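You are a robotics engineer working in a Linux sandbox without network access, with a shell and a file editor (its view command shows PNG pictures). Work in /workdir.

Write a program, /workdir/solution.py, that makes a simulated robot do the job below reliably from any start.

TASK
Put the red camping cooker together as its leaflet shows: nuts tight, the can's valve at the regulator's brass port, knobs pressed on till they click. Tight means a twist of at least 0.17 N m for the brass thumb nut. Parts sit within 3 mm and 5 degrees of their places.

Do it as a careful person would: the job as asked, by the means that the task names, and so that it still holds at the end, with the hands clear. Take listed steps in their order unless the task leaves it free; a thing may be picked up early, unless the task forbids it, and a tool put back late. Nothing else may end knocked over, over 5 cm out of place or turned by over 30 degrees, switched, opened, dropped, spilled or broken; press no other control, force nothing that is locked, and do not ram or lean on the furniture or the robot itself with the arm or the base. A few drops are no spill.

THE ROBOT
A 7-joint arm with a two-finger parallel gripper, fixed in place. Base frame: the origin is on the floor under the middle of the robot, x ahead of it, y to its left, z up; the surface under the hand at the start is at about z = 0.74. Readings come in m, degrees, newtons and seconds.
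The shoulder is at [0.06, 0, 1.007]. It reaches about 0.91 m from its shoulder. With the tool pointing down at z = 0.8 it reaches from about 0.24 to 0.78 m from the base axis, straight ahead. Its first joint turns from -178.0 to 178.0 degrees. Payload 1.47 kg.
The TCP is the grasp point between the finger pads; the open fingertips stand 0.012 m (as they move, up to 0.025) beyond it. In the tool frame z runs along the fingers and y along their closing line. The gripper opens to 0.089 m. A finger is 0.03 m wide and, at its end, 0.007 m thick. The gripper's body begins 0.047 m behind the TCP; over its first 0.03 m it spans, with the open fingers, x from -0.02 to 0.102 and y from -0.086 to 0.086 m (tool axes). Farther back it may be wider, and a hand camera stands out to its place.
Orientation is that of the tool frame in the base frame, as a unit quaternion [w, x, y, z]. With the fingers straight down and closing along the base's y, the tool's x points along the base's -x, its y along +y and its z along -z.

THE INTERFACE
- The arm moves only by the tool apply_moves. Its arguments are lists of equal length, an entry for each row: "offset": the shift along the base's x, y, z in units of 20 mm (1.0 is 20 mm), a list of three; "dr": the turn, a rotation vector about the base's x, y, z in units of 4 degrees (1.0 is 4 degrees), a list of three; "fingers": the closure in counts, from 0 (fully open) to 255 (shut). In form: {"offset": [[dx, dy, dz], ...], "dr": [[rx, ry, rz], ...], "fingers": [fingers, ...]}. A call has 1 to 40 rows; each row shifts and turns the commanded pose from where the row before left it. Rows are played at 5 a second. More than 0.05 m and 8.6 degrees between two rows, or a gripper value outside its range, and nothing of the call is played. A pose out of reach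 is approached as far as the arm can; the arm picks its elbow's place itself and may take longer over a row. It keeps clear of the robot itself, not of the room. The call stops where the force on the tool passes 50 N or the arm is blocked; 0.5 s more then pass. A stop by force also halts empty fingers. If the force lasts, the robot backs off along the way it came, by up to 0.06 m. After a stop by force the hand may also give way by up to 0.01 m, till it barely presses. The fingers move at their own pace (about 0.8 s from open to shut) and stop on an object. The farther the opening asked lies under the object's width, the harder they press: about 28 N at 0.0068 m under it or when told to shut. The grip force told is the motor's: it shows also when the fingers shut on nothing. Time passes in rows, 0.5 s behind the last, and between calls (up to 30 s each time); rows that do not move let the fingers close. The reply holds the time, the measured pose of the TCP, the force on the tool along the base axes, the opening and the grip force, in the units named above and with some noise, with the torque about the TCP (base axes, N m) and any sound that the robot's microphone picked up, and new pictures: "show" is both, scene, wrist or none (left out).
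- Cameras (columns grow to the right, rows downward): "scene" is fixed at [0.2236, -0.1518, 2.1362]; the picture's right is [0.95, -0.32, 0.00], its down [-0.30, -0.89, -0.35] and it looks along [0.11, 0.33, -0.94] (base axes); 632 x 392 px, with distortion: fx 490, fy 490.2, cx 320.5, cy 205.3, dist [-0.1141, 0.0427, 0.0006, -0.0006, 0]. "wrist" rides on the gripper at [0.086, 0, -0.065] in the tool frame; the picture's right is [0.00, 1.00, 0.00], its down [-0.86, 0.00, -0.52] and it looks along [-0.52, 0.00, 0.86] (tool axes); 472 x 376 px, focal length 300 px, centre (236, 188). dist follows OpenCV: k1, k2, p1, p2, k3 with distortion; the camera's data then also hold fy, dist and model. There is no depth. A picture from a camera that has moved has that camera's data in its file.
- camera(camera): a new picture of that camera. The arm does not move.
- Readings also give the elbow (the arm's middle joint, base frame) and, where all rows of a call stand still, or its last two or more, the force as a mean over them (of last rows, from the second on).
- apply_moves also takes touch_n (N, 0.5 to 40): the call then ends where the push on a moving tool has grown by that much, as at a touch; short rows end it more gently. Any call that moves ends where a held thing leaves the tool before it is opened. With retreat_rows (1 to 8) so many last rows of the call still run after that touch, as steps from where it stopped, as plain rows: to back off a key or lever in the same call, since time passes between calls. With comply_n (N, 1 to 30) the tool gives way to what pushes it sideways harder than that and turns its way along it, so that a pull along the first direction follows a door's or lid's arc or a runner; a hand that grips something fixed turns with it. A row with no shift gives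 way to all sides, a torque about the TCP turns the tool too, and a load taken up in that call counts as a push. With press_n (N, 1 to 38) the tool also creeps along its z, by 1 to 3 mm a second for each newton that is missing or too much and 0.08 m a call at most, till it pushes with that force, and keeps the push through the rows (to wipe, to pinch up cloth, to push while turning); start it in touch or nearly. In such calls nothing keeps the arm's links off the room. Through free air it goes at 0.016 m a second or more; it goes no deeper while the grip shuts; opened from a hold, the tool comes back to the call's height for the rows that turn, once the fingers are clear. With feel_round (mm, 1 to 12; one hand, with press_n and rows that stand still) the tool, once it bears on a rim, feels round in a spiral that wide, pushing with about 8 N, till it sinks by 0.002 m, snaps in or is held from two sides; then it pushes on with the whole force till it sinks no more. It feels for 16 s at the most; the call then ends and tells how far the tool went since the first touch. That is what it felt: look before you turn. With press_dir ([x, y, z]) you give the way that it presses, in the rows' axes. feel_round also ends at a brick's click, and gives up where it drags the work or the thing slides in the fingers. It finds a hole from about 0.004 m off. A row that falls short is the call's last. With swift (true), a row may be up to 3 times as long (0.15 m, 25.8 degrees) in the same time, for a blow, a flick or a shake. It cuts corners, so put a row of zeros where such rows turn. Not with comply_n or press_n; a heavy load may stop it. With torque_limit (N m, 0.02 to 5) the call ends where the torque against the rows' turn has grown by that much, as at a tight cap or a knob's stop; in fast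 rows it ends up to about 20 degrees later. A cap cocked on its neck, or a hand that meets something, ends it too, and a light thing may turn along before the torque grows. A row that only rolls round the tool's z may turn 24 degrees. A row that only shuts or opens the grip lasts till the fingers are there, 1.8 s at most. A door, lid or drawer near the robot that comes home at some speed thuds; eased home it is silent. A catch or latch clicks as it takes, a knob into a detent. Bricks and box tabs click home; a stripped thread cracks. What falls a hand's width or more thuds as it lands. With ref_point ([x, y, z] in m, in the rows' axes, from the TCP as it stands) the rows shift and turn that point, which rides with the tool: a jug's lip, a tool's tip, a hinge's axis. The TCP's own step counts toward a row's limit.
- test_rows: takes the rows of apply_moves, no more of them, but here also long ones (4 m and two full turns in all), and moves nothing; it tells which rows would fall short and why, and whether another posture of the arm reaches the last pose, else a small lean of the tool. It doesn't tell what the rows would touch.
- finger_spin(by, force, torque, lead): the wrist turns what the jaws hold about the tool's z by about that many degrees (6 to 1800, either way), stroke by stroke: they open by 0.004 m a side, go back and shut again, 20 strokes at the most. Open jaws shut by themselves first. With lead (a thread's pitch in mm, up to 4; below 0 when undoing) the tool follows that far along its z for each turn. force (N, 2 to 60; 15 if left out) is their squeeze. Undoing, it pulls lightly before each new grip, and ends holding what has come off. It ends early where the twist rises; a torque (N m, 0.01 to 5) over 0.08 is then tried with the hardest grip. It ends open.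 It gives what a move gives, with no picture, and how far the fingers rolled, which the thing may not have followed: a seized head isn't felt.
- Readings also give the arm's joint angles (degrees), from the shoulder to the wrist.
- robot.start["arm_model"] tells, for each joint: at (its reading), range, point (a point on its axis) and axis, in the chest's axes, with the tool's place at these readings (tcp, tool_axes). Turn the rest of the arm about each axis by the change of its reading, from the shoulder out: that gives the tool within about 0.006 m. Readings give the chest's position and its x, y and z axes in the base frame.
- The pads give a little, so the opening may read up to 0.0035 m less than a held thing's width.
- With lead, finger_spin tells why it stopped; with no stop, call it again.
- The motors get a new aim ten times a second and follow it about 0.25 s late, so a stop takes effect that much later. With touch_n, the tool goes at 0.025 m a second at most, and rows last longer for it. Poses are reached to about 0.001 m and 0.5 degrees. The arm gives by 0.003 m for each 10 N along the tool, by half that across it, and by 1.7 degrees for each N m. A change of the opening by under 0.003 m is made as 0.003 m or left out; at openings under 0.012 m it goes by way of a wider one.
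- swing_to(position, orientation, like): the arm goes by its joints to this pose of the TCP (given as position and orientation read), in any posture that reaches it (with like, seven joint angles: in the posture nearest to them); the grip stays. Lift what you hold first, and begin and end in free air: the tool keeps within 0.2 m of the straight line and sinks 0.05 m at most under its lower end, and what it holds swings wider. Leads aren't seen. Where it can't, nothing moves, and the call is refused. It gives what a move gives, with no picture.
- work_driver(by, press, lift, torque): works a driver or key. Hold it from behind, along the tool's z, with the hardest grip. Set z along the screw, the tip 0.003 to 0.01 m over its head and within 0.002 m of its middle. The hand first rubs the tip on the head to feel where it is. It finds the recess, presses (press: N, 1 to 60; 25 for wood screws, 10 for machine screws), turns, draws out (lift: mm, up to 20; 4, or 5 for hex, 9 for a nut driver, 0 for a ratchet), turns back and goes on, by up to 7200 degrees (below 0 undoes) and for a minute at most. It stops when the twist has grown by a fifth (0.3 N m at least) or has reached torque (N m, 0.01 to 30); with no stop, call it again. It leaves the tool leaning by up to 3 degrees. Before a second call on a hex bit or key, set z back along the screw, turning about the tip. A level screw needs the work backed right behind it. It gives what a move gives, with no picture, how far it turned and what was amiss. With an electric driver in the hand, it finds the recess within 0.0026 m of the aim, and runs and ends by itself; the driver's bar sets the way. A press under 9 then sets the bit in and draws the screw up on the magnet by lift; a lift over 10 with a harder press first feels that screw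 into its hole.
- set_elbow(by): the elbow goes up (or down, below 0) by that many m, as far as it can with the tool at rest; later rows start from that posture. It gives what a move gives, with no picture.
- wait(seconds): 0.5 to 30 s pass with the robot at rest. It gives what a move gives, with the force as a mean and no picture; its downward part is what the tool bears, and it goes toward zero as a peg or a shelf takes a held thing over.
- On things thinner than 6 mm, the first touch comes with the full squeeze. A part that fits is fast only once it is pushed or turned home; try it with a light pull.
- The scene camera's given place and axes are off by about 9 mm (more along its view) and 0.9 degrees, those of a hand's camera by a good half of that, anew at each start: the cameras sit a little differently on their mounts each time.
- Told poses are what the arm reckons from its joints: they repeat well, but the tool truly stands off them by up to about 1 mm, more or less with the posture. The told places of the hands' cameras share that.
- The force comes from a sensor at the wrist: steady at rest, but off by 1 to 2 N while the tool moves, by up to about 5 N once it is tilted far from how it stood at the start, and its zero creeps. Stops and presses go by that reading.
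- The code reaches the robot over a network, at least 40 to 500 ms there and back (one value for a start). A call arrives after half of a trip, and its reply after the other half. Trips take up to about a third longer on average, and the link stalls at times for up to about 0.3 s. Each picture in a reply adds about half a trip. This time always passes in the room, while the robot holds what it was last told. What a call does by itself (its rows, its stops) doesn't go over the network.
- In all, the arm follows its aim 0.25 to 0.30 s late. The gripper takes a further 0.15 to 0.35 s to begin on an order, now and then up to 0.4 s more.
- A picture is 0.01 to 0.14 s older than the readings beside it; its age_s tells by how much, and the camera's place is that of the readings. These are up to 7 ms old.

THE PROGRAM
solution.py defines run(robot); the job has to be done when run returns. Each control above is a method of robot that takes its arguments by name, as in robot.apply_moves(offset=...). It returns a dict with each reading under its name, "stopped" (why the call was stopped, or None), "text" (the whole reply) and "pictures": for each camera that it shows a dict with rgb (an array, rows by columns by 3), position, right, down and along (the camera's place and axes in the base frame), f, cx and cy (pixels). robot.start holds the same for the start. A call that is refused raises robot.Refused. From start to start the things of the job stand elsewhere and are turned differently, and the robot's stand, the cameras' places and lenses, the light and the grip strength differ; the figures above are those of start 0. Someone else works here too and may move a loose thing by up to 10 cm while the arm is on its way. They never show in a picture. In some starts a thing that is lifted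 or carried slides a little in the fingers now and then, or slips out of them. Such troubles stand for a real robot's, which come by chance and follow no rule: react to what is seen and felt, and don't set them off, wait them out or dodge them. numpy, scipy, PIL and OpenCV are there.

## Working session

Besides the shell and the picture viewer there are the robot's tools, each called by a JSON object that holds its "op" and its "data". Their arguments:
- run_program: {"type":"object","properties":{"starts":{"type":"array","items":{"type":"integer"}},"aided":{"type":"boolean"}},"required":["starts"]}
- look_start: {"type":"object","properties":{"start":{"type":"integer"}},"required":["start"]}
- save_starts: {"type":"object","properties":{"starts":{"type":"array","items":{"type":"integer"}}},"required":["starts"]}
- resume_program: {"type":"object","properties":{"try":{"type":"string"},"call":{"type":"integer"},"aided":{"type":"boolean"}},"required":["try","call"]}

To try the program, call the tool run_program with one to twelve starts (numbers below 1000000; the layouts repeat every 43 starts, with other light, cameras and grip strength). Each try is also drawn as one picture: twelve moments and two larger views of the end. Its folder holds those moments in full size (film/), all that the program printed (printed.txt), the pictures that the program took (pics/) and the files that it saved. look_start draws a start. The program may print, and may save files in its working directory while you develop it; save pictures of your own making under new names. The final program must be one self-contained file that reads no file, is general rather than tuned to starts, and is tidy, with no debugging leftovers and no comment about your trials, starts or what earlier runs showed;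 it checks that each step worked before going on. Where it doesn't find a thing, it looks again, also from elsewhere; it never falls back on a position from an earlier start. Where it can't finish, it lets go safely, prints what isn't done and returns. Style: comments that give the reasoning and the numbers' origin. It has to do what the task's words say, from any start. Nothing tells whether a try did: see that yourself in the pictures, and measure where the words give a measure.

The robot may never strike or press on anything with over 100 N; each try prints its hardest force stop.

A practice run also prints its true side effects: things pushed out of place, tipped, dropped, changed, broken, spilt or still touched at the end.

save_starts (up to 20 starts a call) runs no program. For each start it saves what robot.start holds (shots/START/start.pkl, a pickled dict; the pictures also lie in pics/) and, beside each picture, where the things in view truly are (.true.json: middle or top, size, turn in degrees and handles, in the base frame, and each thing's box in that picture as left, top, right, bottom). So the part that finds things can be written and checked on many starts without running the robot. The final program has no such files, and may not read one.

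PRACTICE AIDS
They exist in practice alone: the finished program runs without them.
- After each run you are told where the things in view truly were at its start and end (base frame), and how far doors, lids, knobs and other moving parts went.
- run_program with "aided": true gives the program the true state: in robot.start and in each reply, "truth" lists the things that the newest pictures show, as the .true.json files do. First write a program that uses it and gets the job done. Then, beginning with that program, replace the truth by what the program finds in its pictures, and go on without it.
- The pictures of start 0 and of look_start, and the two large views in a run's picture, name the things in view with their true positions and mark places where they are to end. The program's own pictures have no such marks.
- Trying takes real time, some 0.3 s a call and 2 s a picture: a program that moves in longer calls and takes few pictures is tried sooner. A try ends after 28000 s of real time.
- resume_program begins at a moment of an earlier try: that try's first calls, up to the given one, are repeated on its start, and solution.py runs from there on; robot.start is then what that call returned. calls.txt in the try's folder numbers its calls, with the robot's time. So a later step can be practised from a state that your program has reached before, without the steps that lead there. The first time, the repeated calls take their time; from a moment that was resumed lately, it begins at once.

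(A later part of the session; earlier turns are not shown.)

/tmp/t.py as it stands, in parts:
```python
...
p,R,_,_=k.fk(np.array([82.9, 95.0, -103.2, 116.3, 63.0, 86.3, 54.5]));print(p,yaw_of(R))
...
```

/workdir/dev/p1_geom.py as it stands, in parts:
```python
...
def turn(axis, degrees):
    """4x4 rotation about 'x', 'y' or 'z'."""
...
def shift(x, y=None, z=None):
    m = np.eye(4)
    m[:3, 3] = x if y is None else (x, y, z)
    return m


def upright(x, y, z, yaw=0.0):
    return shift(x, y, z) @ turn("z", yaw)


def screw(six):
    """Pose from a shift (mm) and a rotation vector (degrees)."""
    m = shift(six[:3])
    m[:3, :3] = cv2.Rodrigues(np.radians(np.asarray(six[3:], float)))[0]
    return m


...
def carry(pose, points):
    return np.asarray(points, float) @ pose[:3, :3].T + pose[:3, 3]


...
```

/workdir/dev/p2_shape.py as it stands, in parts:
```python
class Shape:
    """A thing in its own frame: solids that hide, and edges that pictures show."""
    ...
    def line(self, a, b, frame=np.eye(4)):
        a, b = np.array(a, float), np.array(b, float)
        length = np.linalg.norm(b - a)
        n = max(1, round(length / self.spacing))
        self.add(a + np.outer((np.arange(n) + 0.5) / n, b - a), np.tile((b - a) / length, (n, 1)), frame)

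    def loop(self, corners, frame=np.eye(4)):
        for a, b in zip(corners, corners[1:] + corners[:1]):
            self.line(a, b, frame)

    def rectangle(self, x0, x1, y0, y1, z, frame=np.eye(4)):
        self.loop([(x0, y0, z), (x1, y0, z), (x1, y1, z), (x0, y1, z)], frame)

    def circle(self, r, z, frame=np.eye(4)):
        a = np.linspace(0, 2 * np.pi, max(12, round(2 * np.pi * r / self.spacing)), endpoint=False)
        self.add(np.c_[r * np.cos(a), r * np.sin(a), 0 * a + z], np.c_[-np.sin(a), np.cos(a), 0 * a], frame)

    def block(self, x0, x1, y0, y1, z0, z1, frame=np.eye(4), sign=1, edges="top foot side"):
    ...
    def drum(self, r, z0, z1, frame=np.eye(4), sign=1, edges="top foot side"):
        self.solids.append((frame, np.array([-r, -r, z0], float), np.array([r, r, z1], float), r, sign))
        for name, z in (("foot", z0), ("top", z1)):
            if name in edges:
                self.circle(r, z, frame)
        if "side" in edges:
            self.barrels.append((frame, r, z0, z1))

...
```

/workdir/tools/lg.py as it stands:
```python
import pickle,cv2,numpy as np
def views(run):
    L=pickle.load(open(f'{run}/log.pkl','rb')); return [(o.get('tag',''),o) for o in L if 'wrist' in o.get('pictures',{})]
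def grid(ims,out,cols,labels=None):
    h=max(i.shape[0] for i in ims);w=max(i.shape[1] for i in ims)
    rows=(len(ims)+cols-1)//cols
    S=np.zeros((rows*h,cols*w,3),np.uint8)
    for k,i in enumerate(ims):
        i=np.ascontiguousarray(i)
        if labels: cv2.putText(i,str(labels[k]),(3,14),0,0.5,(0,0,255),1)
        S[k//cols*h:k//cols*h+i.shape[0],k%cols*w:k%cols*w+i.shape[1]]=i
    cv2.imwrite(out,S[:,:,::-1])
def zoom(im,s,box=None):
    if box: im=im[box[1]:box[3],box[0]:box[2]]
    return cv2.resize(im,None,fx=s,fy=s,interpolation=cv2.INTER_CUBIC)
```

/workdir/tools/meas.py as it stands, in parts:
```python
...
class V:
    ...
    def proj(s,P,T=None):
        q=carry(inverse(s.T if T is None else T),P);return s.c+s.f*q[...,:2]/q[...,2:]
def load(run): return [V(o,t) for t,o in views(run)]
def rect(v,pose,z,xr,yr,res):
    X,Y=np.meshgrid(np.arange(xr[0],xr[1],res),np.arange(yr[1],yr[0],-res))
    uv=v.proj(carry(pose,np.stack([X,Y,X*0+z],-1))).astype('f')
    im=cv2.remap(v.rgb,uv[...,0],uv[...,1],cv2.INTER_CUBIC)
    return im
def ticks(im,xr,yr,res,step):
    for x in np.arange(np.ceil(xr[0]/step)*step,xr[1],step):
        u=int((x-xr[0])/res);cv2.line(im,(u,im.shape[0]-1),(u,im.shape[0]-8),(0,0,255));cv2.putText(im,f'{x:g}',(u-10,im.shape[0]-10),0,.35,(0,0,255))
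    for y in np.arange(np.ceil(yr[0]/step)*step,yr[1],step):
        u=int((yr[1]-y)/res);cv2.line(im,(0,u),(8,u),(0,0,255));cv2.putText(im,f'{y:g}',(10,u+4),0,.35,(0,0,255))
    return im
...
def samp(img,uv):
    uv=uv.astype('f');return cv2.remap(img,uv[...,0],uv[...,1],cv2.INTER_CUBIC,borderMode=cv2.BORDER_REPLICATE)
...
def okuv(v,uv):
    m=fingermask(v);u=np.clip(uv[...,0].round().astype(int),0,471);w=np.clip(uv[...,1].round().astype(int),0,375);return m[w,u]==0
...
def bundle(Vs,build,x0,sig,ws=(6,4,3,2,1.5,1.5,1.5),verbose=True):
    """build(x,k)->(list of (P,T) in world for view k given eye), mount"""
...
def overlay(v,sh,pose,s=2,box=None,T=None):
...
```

```bash
cd /workdir; cat >> tools/meas.py <<'E'
def ck_basic():
    s=Shape(4.1);top=76
    s.block(-145,145,-118,118,6,top,edges='top');s.block(-101,11,-39,73,6,top,sign=-1,edges='top');s.block(57,142.5,-74,115.5,6,top,sign=-1,edges='')
    s.line((57,-74,top),(57,115,top));s.line((57,-74,top),(142,-74,top));return s
def load45():
    Vs=load('runs/008_start45');M=screw([4.54,-1.49,3.37,-.25,-.09,.12])
    for v in Vs: v.T=v.told@M
    return Vs
C45=upright(514.86,-80.89,740,-91.59)
def rz_map(Vs,pose,rr,zr,res=.25,vis=None):
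    """edge strength of circles (r,z) about pose's z axis"""
    R,Z=np.meshgrid(np.arange(*rr,res),np.arange(zr[1],zr[0],-res));acc=0*R
    a=np.linspace(0,2*np.pi,48,endpoint=False)
    for v in Vs:
        gx,gy=cv2.Sobel(v.img,-1,1,0,ksize=1)/2,cv2.Sobel(v.img,-1,0,1,ksize=1)/2
        for t in a:
            P=np.stack([R*np.cos(t),R*np.sin(t),Z],-1);uv=v.proj(carry(pose,P));d=v.proj(carry(pose,P+[-.1*np.sin(t),.1*np.cos(t),0]))-uv
            d/=np.linalg.norm(d,axis=-1)[...,None]
            g=np.linalg.norm(samp(gx,uv)*-d[...,1:]+samp(gy,uv)*d[...,:1],axis=-1);acc+=np.sqrt(g)*okuv(v,uv)
    acc/=acc.max();return R,Z,acc
def fitshape(S,make,names,x0,sig,ws=(4,3,2,1.5,1.5,1.2),pv=True):
    def build(x):
        s,pose=make(dict(zip(names,x)));return s,pose,lambda v,k:v.T
    x=bundle(S,build,x0,sig,ws=ws,verbose=not pv)
    if pv:
        for it in range(2):
            s,pose,_=build(x)
            for v in S:
                T0=v.T.copy();d=bundle([v],lambda y:(s,pose,lambda v,k:T0@shift(y[0],y[1],0)),[0,0],[.6,.6],ws=(2,1.5),verbose=False);v.T=T0@shift(d[0],d[1],0)
            x=bundle(S,build,x,sig,ws=(1.5,1.2,1.2),verbose=it==1)
    print(dict(zip(names,np.round(x,2).tolist())));return build(x)[:2]
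def P(txt):
    it=[t.split('=') for t in txt.split()];return [a for a,b in it],[float(b.rstrip('!')) for a,b in it],[0 if b.endswith('!') else 2 for a,b in it]
E
cat > /tmp/m2.py <<'E'
exec(open('tools/meas.py').read())
Vs=load45();S=Vs[1:22];ck=ck_basic()
for v in S:
    T0=v.T.copy();d=bundle([v],lambda y:(ck,C45,lambda v,k:T0@screw(y)),[0]*6,[1,1,1,.05,.05,.1],ws=(3,2,1.5,1.5),verbose=False);v.T=T0@screw(d);print(np.round(d,2),end=' ')
def mk(p):
    s=Shape(1.37)
    s.block(-145,145,-118,118,0,76,edges='');s.block(-101,11,-39,73,6,76,sign=-1,edges='');s.block(57,142.5,-74,115.5,6,76,sign=-1,edges='')
    for x in (p['sx0'],p['sx1']): s.drum(p['sr'],76,p['sz'],shift(x,p['sy'],0),edges='top side')
    for x in (p['k0'],p['k1'],p['k2']): s.drum(p['kr'],76,p['kz'],shift(x,p['ky'],0),edges='top side')
    s.drum(p['pr'],6,p['pz'],shift(p['jx'],p['jy'],0),edges='top');s.drum(p['jr'],p['pz'],p['jz'],shift(p['jx'],p['jy'],0))
    return s,C45
s,pose=fitshape(S,mk,*P('sx0=-119 sx1=29 sy=17 sr=3 sz=89 k0=-100 k1=22 k2=101 ky=-96 kr=3 kz=87 jx=-45 jy=17 pr=18 pz=40 jr=7 jz=62'),ws=(8,8,6,4,3,2,1.5,1.5),pv=False)
ims=[overlay(Vs[i],s,pose,1.6,(20,0,450,330)) for i in (11,13,19,20)]
ims+=[ticks(rect(Vs[i],C45,z,(50,150),(-80,120),.38),(50,150),(-80,120),.38,10) for i,z in ((14,10),)]
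grid(ims[:4],'v/a.png',2)
grid([zoom(np.clip(Vs[i].rgb.astype('f')*1.7,0,255).astype('u1'),2.2,b) for i,b in ((14,(140,20,340,350)),(15,(140,20,340,350)),(16,(60,100,400,280)),(17,(60,100,400,280)))],'v/b.png',2)
pickle.dump([v.T for v in Vs],open('/tmp/T45.pkl','wb'))
E
python3 /tmp/m2.py
```

```text
[ 0.02  0.11 -0.83  0.   -0.01  0.  ] [ 0.21  0.03 -0.66  0.01 -0.01  0.01] [ 0.16 -0.03 -0.65  0.01  0.01  0.01] [-0.04  0.39 -0.45  0.04 -0.   -0.03] [-0.01  0.21 -0.54  0.   -0.01 -0.02] [-0.07  0.04 -0.72  0.01  0.01  0.02] [ 0.1   0.24 -0.4   0.01  0.    0.03] [-0.16  0.1  -0.37  0.01  0.01  0.03] [ 0.03 -0.27 -0.33 -0.   -0.    0.01] [-0.08 -0.01 -0.31  0.01  0.03  0.02] [-0.24  0.06 -0.31  0.    0.01  0.04] [ 0.08  0.25 -0.46 -0.01 -0.02 -0.05] [-0.07 -0.05 -0.24  0.03  0.02  0.01] [ 0.31 -0.31 -0.21  0.01 -0.    0.  ] [ 0.26 -0.09 -0.45 -0.01 -0.01 -0.03] [ 0.44  0.37 -0.38  0.   -0.01 -0.03] [-0.27 -0.04 -0.25  0.01  0.01  0.03] [-0.07  0.06 -0.36 -0.   -0.    0.02] [-0.18 -0.07 -0.25  0.01 -0.   -0.02] [-0.21 -0.16  0.43 -0.01 -0.01 -0.  ] [-0.02 -0.07  0.55  0.03 -0.   -0.05] rms [0.27 0.28 0.27 0.3  0.27 0.28 0.32 0.31 0.28 0.25 0.27 0.35 0.31 0.25
 0.23 0.33 0.31 0.3  0.44 0.43 0.28]
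{'sx0': -118.41, 'sx1': 28.09, 'sy': 17.07, 'sr': 2.1, 'sz': 89.43, 'k0': -100.13, 'k1': 20.03, 'k2': 100.08, 'ky': -96.13, 'kr': 2.82, 'kz': 86.11, 'jx': -45.0, 'jy': 17.13, 'pr': 18.19, 'pz': 30.37, 'jr': 7.68, 'jz': 58.2}
```

View /workdir/v/a.png

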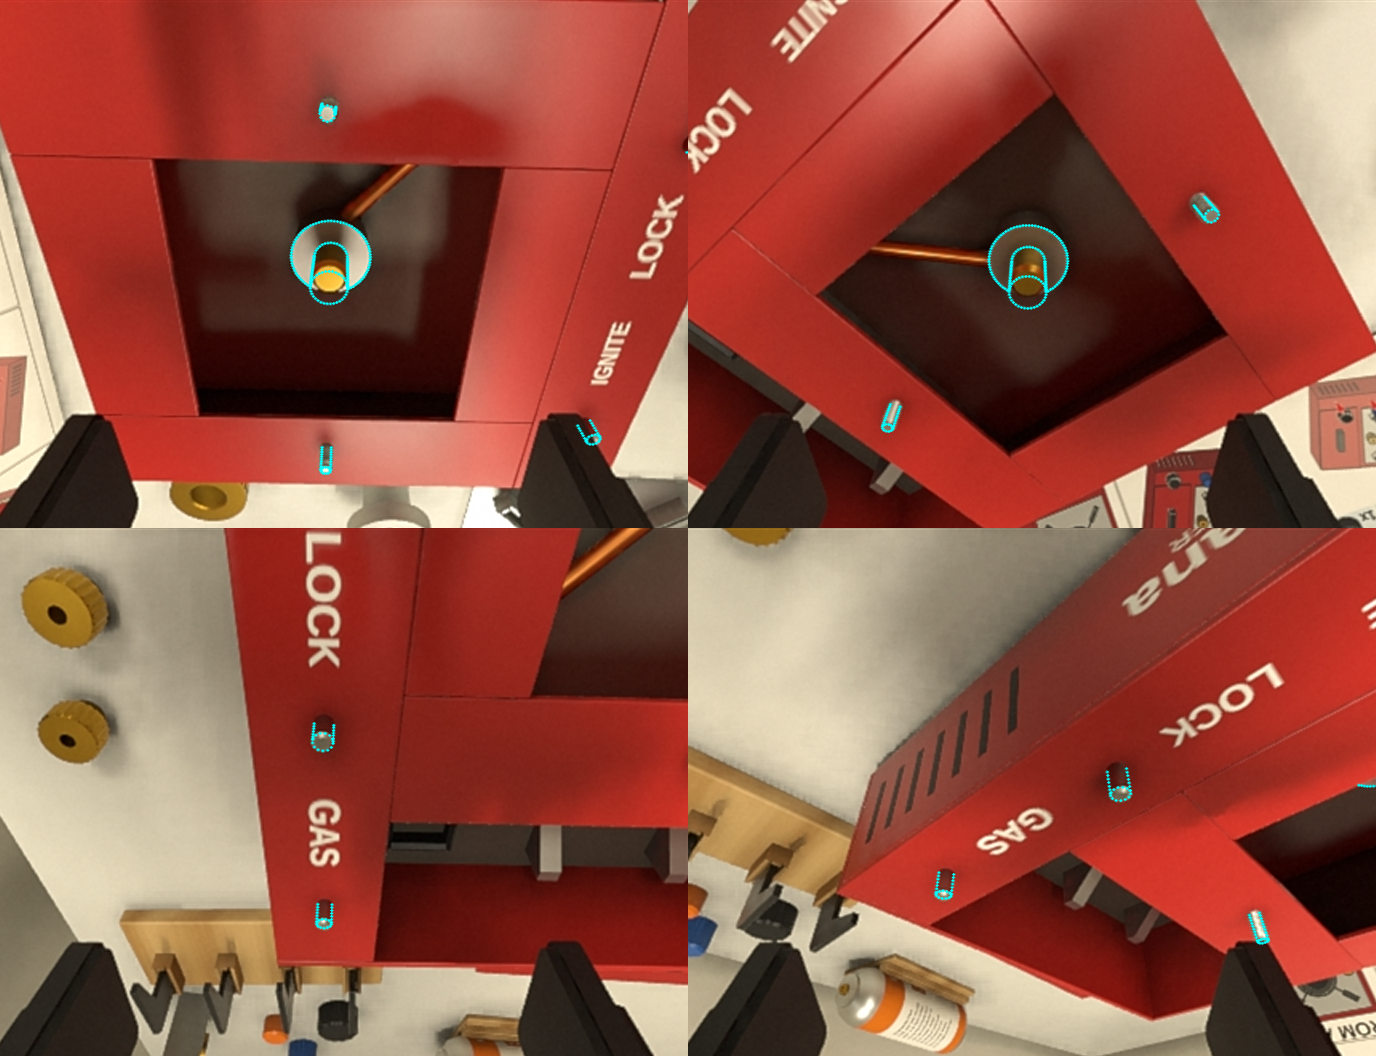

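```bash
cd /workdir; cat > /tmp/m3.py <<'E'
exec(open('tools/meas.py').read())
Vs=load45()
for v,T in zip(Vs,pickle.load(open('/tmp/T45.pkl','rb'))): v.T=T
ims=[]
def run(S,mk,txt,show=None,**kw):
    s,pose=fitshape(S,mk,*P(txt),**kw)
    for v in (show or S)[-3:]: ims.append(overlay(v,s,pose,290,'auto'))
    return pose
def tag(t): return [v for v in Vs if v.tag==t]
def mk(p):
    s=Shape(1.37);s.block(-145,145,-118,118,0,76,edges='');s.block(-101,11,-39,73,6,76,sign=-1,edges='')
    s.drum(p['pr'],6,p['pz'],shift(-45,17,0),edges='top');s.drum(p['jr'],p['pz'],p['jz'],shift(-45,17,0));return s,C45
run(Vs[10:14],mk,'pr=18 pz=30 jr=7.5 jz=48',pv=False)
def mk(p):
    s=Shape(1.37);s.block(-145,145,-118,118,0,76,edges='');s.block(57,142.5,-74,115.5,3,76,sign=-1,edges='')
    s.rectangle(p['x']-p['hx'],p['x']+p['hx'],p['y']-p['hy'],p['y']+p['hy'],p['z'])
    for y in (p['c0'],p['c1']):
        for sg in(-1,1): s.rectangle(100+sg*p['ci'],100+sg*p['co'],y-p['ch'],y+p['ch'],p['cz'])
    return s,C45
run(Vs[14:18],mk,'x=100 y=-52 hx=22 hy=17 z=18 c0=17 c1=82 ci=24 co=31 ch=5 cz=32',pv=False,ws=(8,8,6,4,3,2,2,1.5))
def mk(p):
    s=Shape(2.37);s.drum(p['r0'],0,p['z0'],edges='foot side');s.drum(p['r1'],p['z0'],p['z1']);s.drum(p['r2'],p['z2'],p['z1'],sign=-1,edges='foot');s.circle(p['r3'],p['z1']);s.drum(p['r4'],0,p['z2'],sign=-1,edges='top');return s,upright(p['x'],p['y'],740)
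run(tag('burner'),mk,'x=499.5 y=150.5 r0=16 z0=40 r1=27 z1=54 r2=20 z2=47 r3=21.5 r4=8.5')
def mk(p):
    s=Shape(2.37);s.drum(p['r0'],0,p['z0'],edges='foot side');s.drum(p['r1'],p['z0'],p['z1']);s.drum(p['r2'],0,p['z1'],sign=-1,edges='foot');s.circle(p['r3'],p['z1']);return s,upright(p['x'],p['y'],740)
run(tag('flame'),mk,'x=620.5 y=150.5 r0=19.5 z0=6 r1=26 z1=19 r2=12 r3=13')
def mk(p):
    s=Shape(2.37);s.drum(p['r1'],0,p['z1']);s.drum(p['r2'],0,p['z1'],sign=-1);return s,upright(p['x'],p['y'],740)
run(tag('guard')[:2],mk,'x=575.5 y=289.5 r1=46 z1=28 r2=43')
def mk(p):
    s=Shape(2.37);s.drum(p['r0'],0,p['z0'],edges='');s.drum(p['r1'],p['z0'],p['z1']);return s,upright(p['x'],p['y'],740)
run(tag('top'),mk,'x=296.5 y=27.5 r0=11! z0=8 r1=28 z1=16')
def mk(p):
    s=Shape(1.37);s.drum(p['r0'],0,p['z0'],edges='foot side');s.drum(p['r1'],p['z0'],p['z1']);s.circle(p['r2'],p['z1']);return s,upright(p['x'],p['y'],740)
run(tag('nut')+[Vs[18]],mk,'x=322.5 y=-84.5 r0=8 z0=8 r1=12 z1=22 r2=3')
def mk(p):
    s=Shape(1.37);s.drum(p['r1'],0,p['z1']);return s,upright(p['x'],p['y'],740)
run(tag('knobs'),mk,'x=365 y=-423.5 r1=11 z1=16')
run(tag('knobs'),mk,'x=384 y=-471.5 r1=13 z1=23')
run(tag('knobs')+[Vs[44]],mk,'x=417 y=-407.5 r1=17 z1=19')
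grid(ims,'v/a.png',6)
E
python3 /tmp/m3.py
```

```text
rms [0.17 0.23 0.23 0.19]
{'pr': 18.14, 'pz': 30.32, 'jr': 7.83, 'jz': 47.68}
rms [0.38 0.47 0.42 0.28]
{'x': 99.26, 'y': -52.81, 'hx': 22.53, 'hy': 16.11, 'z': 18.08, 'c0': 15.16, 'c1': 80.29, 'ci': 23.94, 'co': 31.06, 'ch': 5.19, 'cz': 34.58}
rms [0.15 0.18 0.18 0.17]
{'x': 499.13, 'y': 150.61, 'r0': 15.86, 'z0': 41.5, 'r1': 27.0, 'z1': 54.5, 'r2': 20.57, 'z2': 47.41, 'r3': 21.57, 'r4': 8.36}
rms [0.19 0.22 0.23]
{'x': 620.38, 'y': 150.06, 'r0': 18.11, 'z0': 7.45, 'r1': 25.92, 'z1': 19.29, 'r2': 12.0, 'r3': 13.04}
rms [0.37 0.38]
{'x': 575.29, 'y': 289.42, 'r1': 45.8, 'z1': 27.53, 'r2': 42.99}
rms [0.12 0.21]
{'x': 296.7, 'y': 26.74, 'r0': 11.0, 'z0': 7.03, 'r1': 27.91, 'z1': 15.0}
rms [0.29 0.26 0.29]
{'x': 322.66, 'y': -85.08, 'r0': 7.61, 'z0': 9.34, 'r1': 12.22, 'z1': 21.79, 'r2': 2.98}
rms [0.18 0.23]
{'x': 365.24, 'y': -423.88, 'r1': 10.91, 'z1': 14.91}
rms [0.26 0.25]
{'x': 384.57, 'y': -472.05, 'r1': 13.18, 'z1': 22.25}
rms [0.28 0.2  0.25]
{'x': 417.49, 'y': -407.27, 'r1': 16.71, 'z1': 18.04}
```

View /workdir/v/a.png

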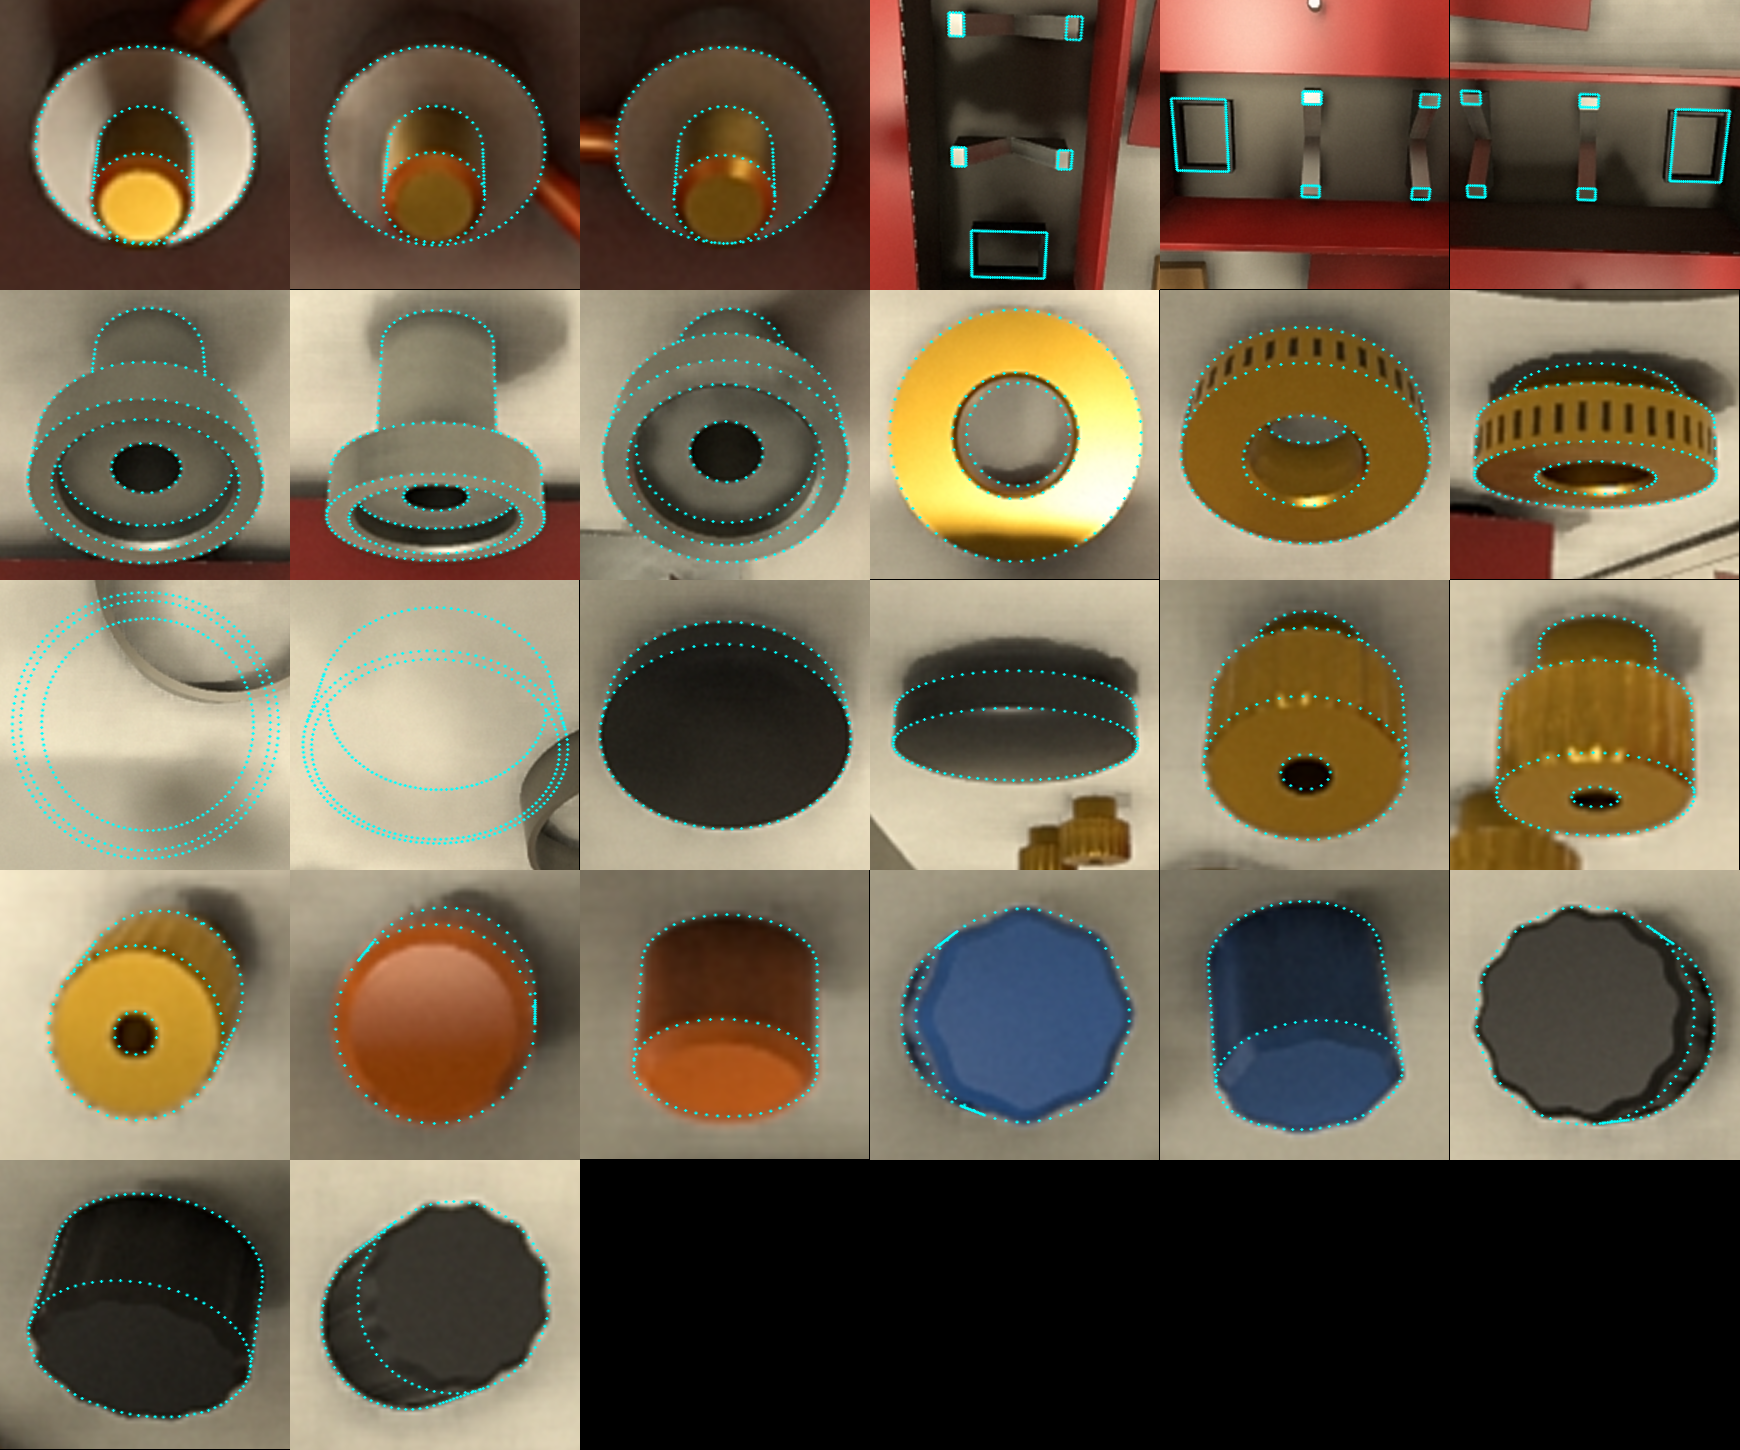

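```bash
cd /workdir
cat > /tmp/m4.py <<'E'
exec(open('tools/meas.py').read())
Vs=load45()
for v,T in zip(Vs,pickle.load(open('/tmp/T45.pkl','rb'))): v.T=T
ims=[]
def run(S,mk,txt,show=None,**kw):
    s,pose=fitshape(S,mk,*P(txt),**kw)
    for v in (show or S)[-3:]: ims.append(overlay(v,s,pose,430,'auto'))
    return s,pose
def tag(t): return [v for v in Vs if v.tag==t]
def mk(p):
    s=Shape(2.37);h=p['h'];s.block(-h,h,-h,h,0,p['t'],edges='top');s.drum(p['ro'],p['t'],p['cz'],edges='top foot');s.drum(p['ri'],0,p['cz'],sign=-1,edges='top')
    for x in(p['h0'],p['h1']): s.circle(p['hr'],p['t'],shift(x,0,0))
    for a in (45,135,225,315):
        s.block(p['s0'],p['s1'],-p['sw'],p['sw'],p['t'],p['sz'],turn('z',a))
    return s,upright(p['x'],p['y'],740,p['yaw'])
s,pose=run(tag('plate')+tag('socket'),mk,'x=350 y=239.5 yaw=-93 h=88 t=2 ro=41 ri=38 cz=12 h0=-73 h1=73 hr=4.2 s0=68 s1=100 sw=5.5 sz=16',show=[Vs[33],Vs[34],Vs[35]],ws=(6,6,4,3,2,1.5,1.5))
ims2=[ticks(rect(Vs[i],pose@turn('z',a),z,(60,110),(-15,15),.1),(60,110),(-15,15),.1,5) for i,a,z in ((36,135,16.5),(37,135,16.5),(38,135,16.5))]
def mk(p):
    s=Shape(1.37);s.block(-p['hx'],p['hx'],-p['hy'],p['hy'],0,p['z']);s.drum(p['r'],p['hy'],p['py'],shift(0,0,p['pz'])@turn('x',-90),edges='top side')
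    s.loop([(-p['tx'],p['ty'],p['z']),(p['tx'],p['ty'],p['z']),(0,p['ta'],p['z'])]);return s,upright(p['x'],p['y'],740,p['yaw'])
run(tag('reg'),mk,'x=299.5 y=-396 yaw=-111 hx=18 hy=13 z=54 r=10 py=17 pz=33 tx=9 ty=-8 ta=10')
def mk(p):
    s=Shape(2.37);F=shift(0,0,p['z'])@turn('x',90);s.drum(p['r'],p['a0'],p['a3'],F);s.circle(p['r'],p['a1'],F);s.circle(p['r'],p['a2'],F);s.drum(p['rc'],p['a3'],p['a4'],F,edges='top');s.drum(3.5,p['a4'],p['a5'],F,edges='top');return s,upright(p['x'],p['y'],740,p['yaw'])
run(tag('can'),mk,'x=563! y=-454.5 yaw=-101 z=31 r=25 a0=-62 a1=-50 a2=22 a3=45 rc=13 a4=62 a5=66',show=[Vs[54],Vs[56],Vs[58]],ws=(8,6,4,3,2,1.5,1.5))
def mk(p):
    s=Shape(3.37);s.block(-p['hx'],p['hx'],-p['hy'],p['hy'],p['z']-2,p['z'],edges='top');s.block(-p['bx'],p['bx'],-p['by'],p['by'],p['z'],p['bz']);return s,upright(p['x'],p['y'],740,p['yaw'])
run([Vs[i] for i in (1,2,3,14,15,16,59)],mk,'x=618.5 y=-300.5 yaw=-96 hx=45 hy=97 z=8 bx=6 by=30 bz=26',pv=False,show=[Vs[14],Vs[15],Vs[59]])
grid(ims,'v/a.png',4)
ims2+=[ticks(np.clip(rect(Vs[i],C45,18,(70,130),(-75,-30),.125)*2.2,0,255).astype('u1'),(70,130),(-75,-30),.125,5) for i in (14,16,17)]
A=upright(427,-307,740,-90)@turn('x',90)
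ims2+=[ticks(np.clip(rect(Vs[i],A,z,(-35,35),(5,60),.14)*2.,0,255).astype('u1')[::1],(-35,35),(5,60),.14,5) for i,z in ((47,-2),(45,-2))]
ims2+=[ticks(rect(Vs[44],upright(385,-307,740,-90),56,(-40,40),(-15,50),.17),(-40,40),(-15,50),.17,5)]
grid(ims2,'v/b.png',3)
E
python3 /tmp/m4.py
```

```text
rms [0.25 0.21 0.22 0.24 0.26 0.24 0.25 0.24]
{'x': 350.65, 'y': 239.83, 'yaw': -93.27, 'h': 87.92, 't': 3.16, 'ro': 41.97, 'ri': 38.91, 'cz': 15.35, 'h0': -73.1, 'h1': 72.71, 'hr': 4.14, 's0': 67.09, 's1': 98.66, 'sw': 5.0, 'sz': 16.01}
rms [0.29 0.21 0.22 0.21]
{'x': 299.63, 'y': -396.08, 'yaw': -110.45, 'hx': 17.89, 'hy': 12.85, 'z': 54.14, 'r': 11.0, 'py': 16.91, 'pz': 34.17, 'tx': 9.01, 'ty': -8.06, 'ta': 9.5}
rms [0.18 0.3  0.19 0.17 0.24]
{'x': 563.0, 'y': -454.4, 'yaw': -100.6, 'z': 31.41, 'r': 25.33, 'a0': -64.42, 'a1': -54.07, 'a2': 18.1, 'a3': 44.77, 'rc': 14.01, 'a4': 61.54, 'a5': 65.4}
rms [0.24 0.27 0.25 0.21 0.24 0.25 0.32]
{'x': 618.54, 'y': -300.96, 'yaw': -96.12, 'hx': 44.93, 'hy': 96.58, 'z': 10.37, 'bx': 6.14, 'by': 28.96, 'bz': 26.13}
```

View /workdir/v/a.png

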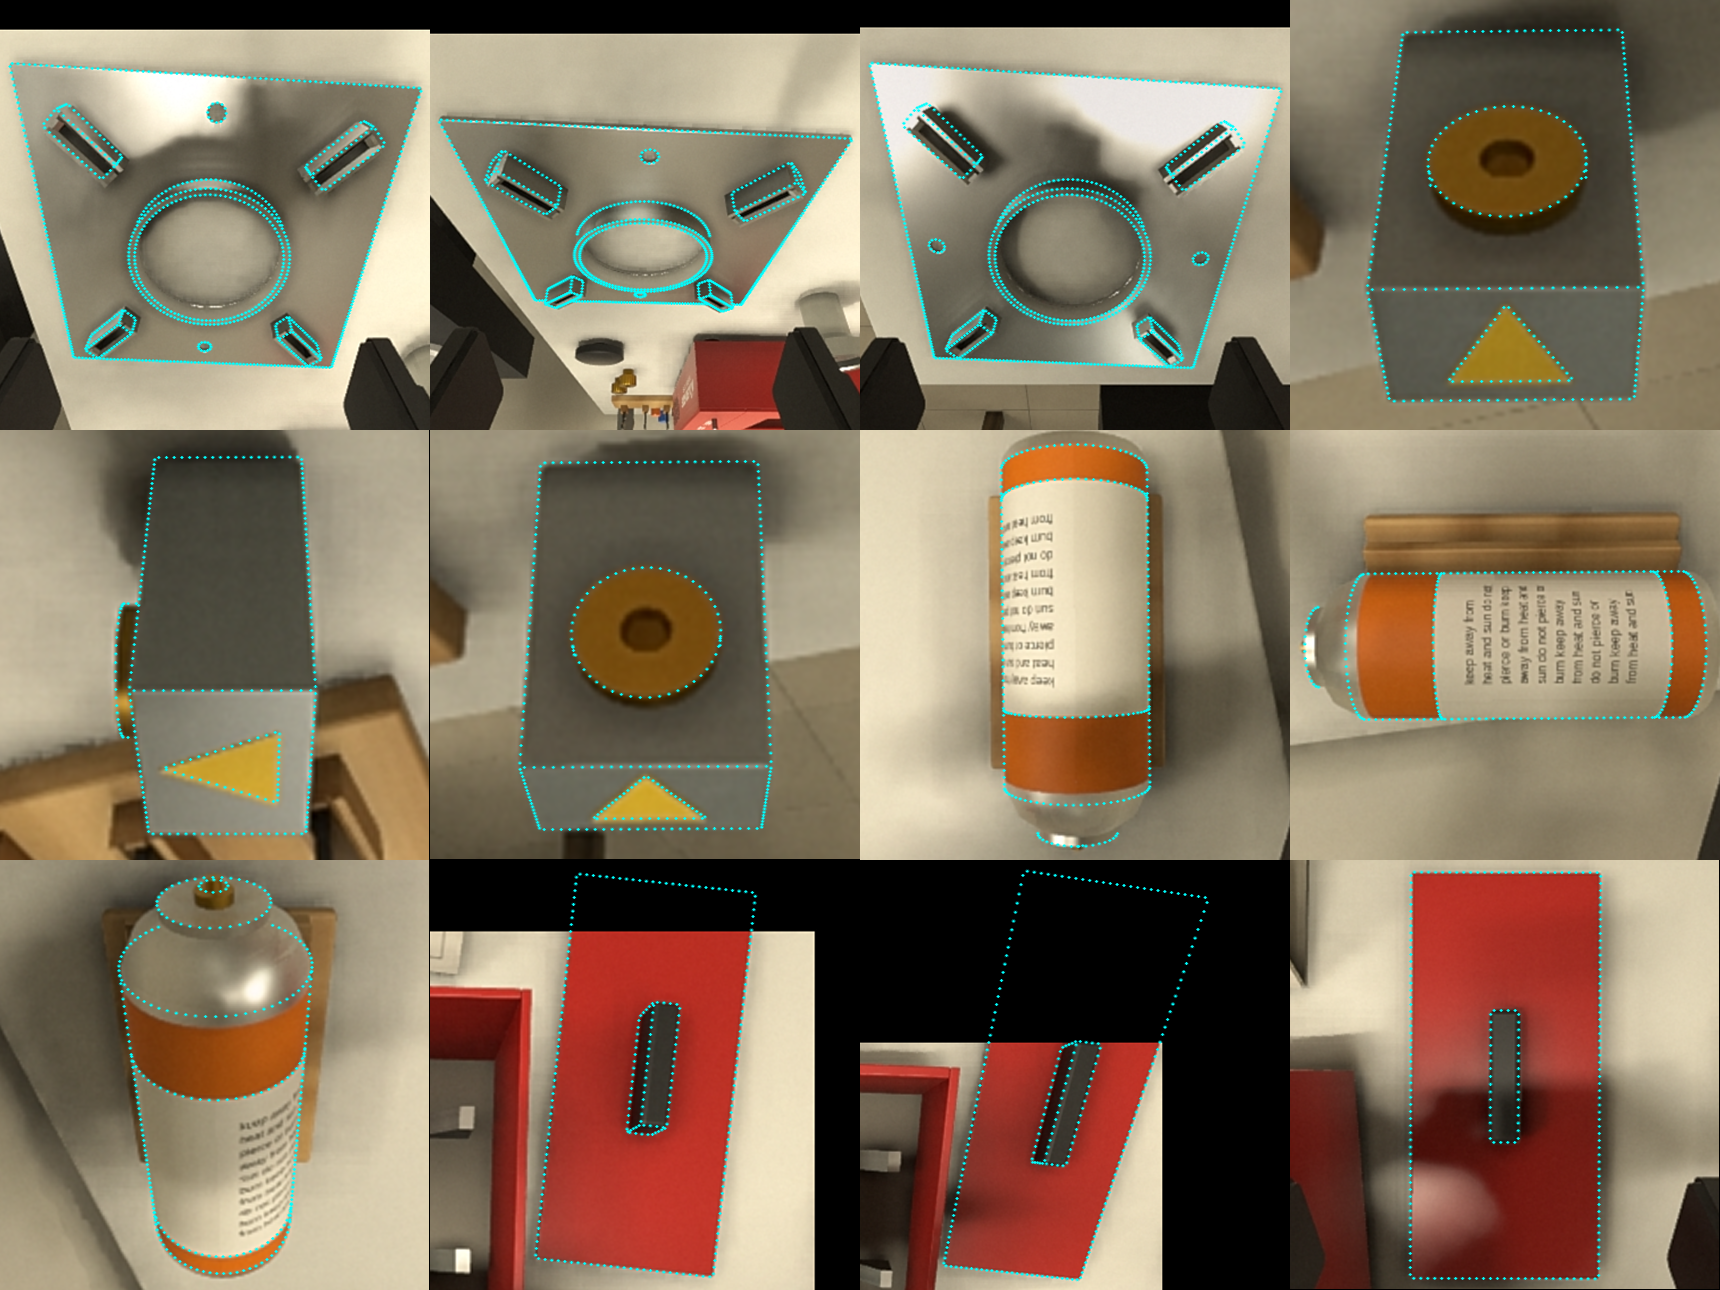

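View /workdir/v/b.png

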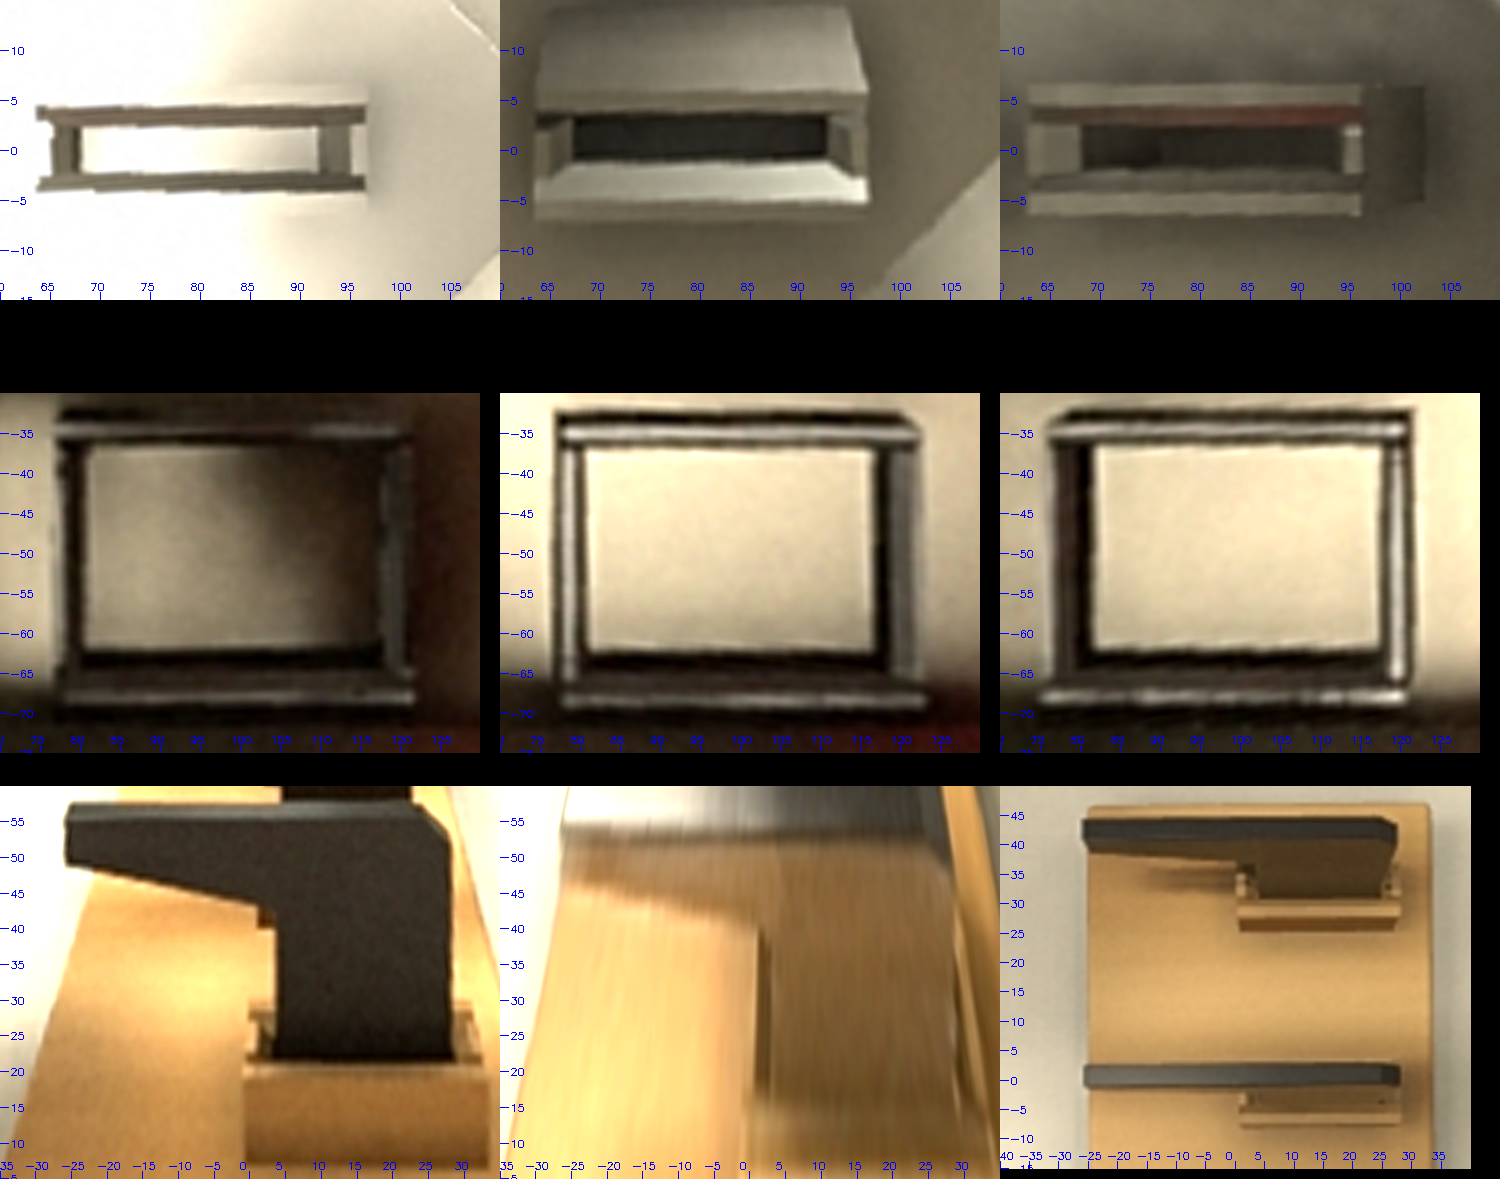

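```bash
cd /workdir
python3 - <<'E'
import cv2
i=cv2.imread('runs/008_start45/film.png');print(i.shape)
cv2.imwrite('v/a.png',i[i.shape[0]//2:])
E
ls runs/008_start45/film
python3 - <<'E'
exec(open('tools/meas.py').read())
Vs=load('runs/007_start45')
print([v.o['finger_gap'] for v in Vs])
grid([zoom(np.clip(Vs[i].rgb.astype('f')**.6*9.5,0,255).astype('u1'),1.7,(0,226,472,376)) for i in (10,1,2,3,4,9)],'v/b.png',2)
E
```

```text
(1000, 1280, 3)
00_0s.png
01_22s.png
02_44s.png
03_70s.png
04_87s.png
05_105s.png
06_126s.png
07_154s.png
08_182s.png
09_228s.png
10_271s.png
11_319s.png
[0.0888, 0.072, 0.054, 0.0367, 0.0187, 0.0079, 0.006, 0.0024, 0.0024, 0.0, 0.0888]
```

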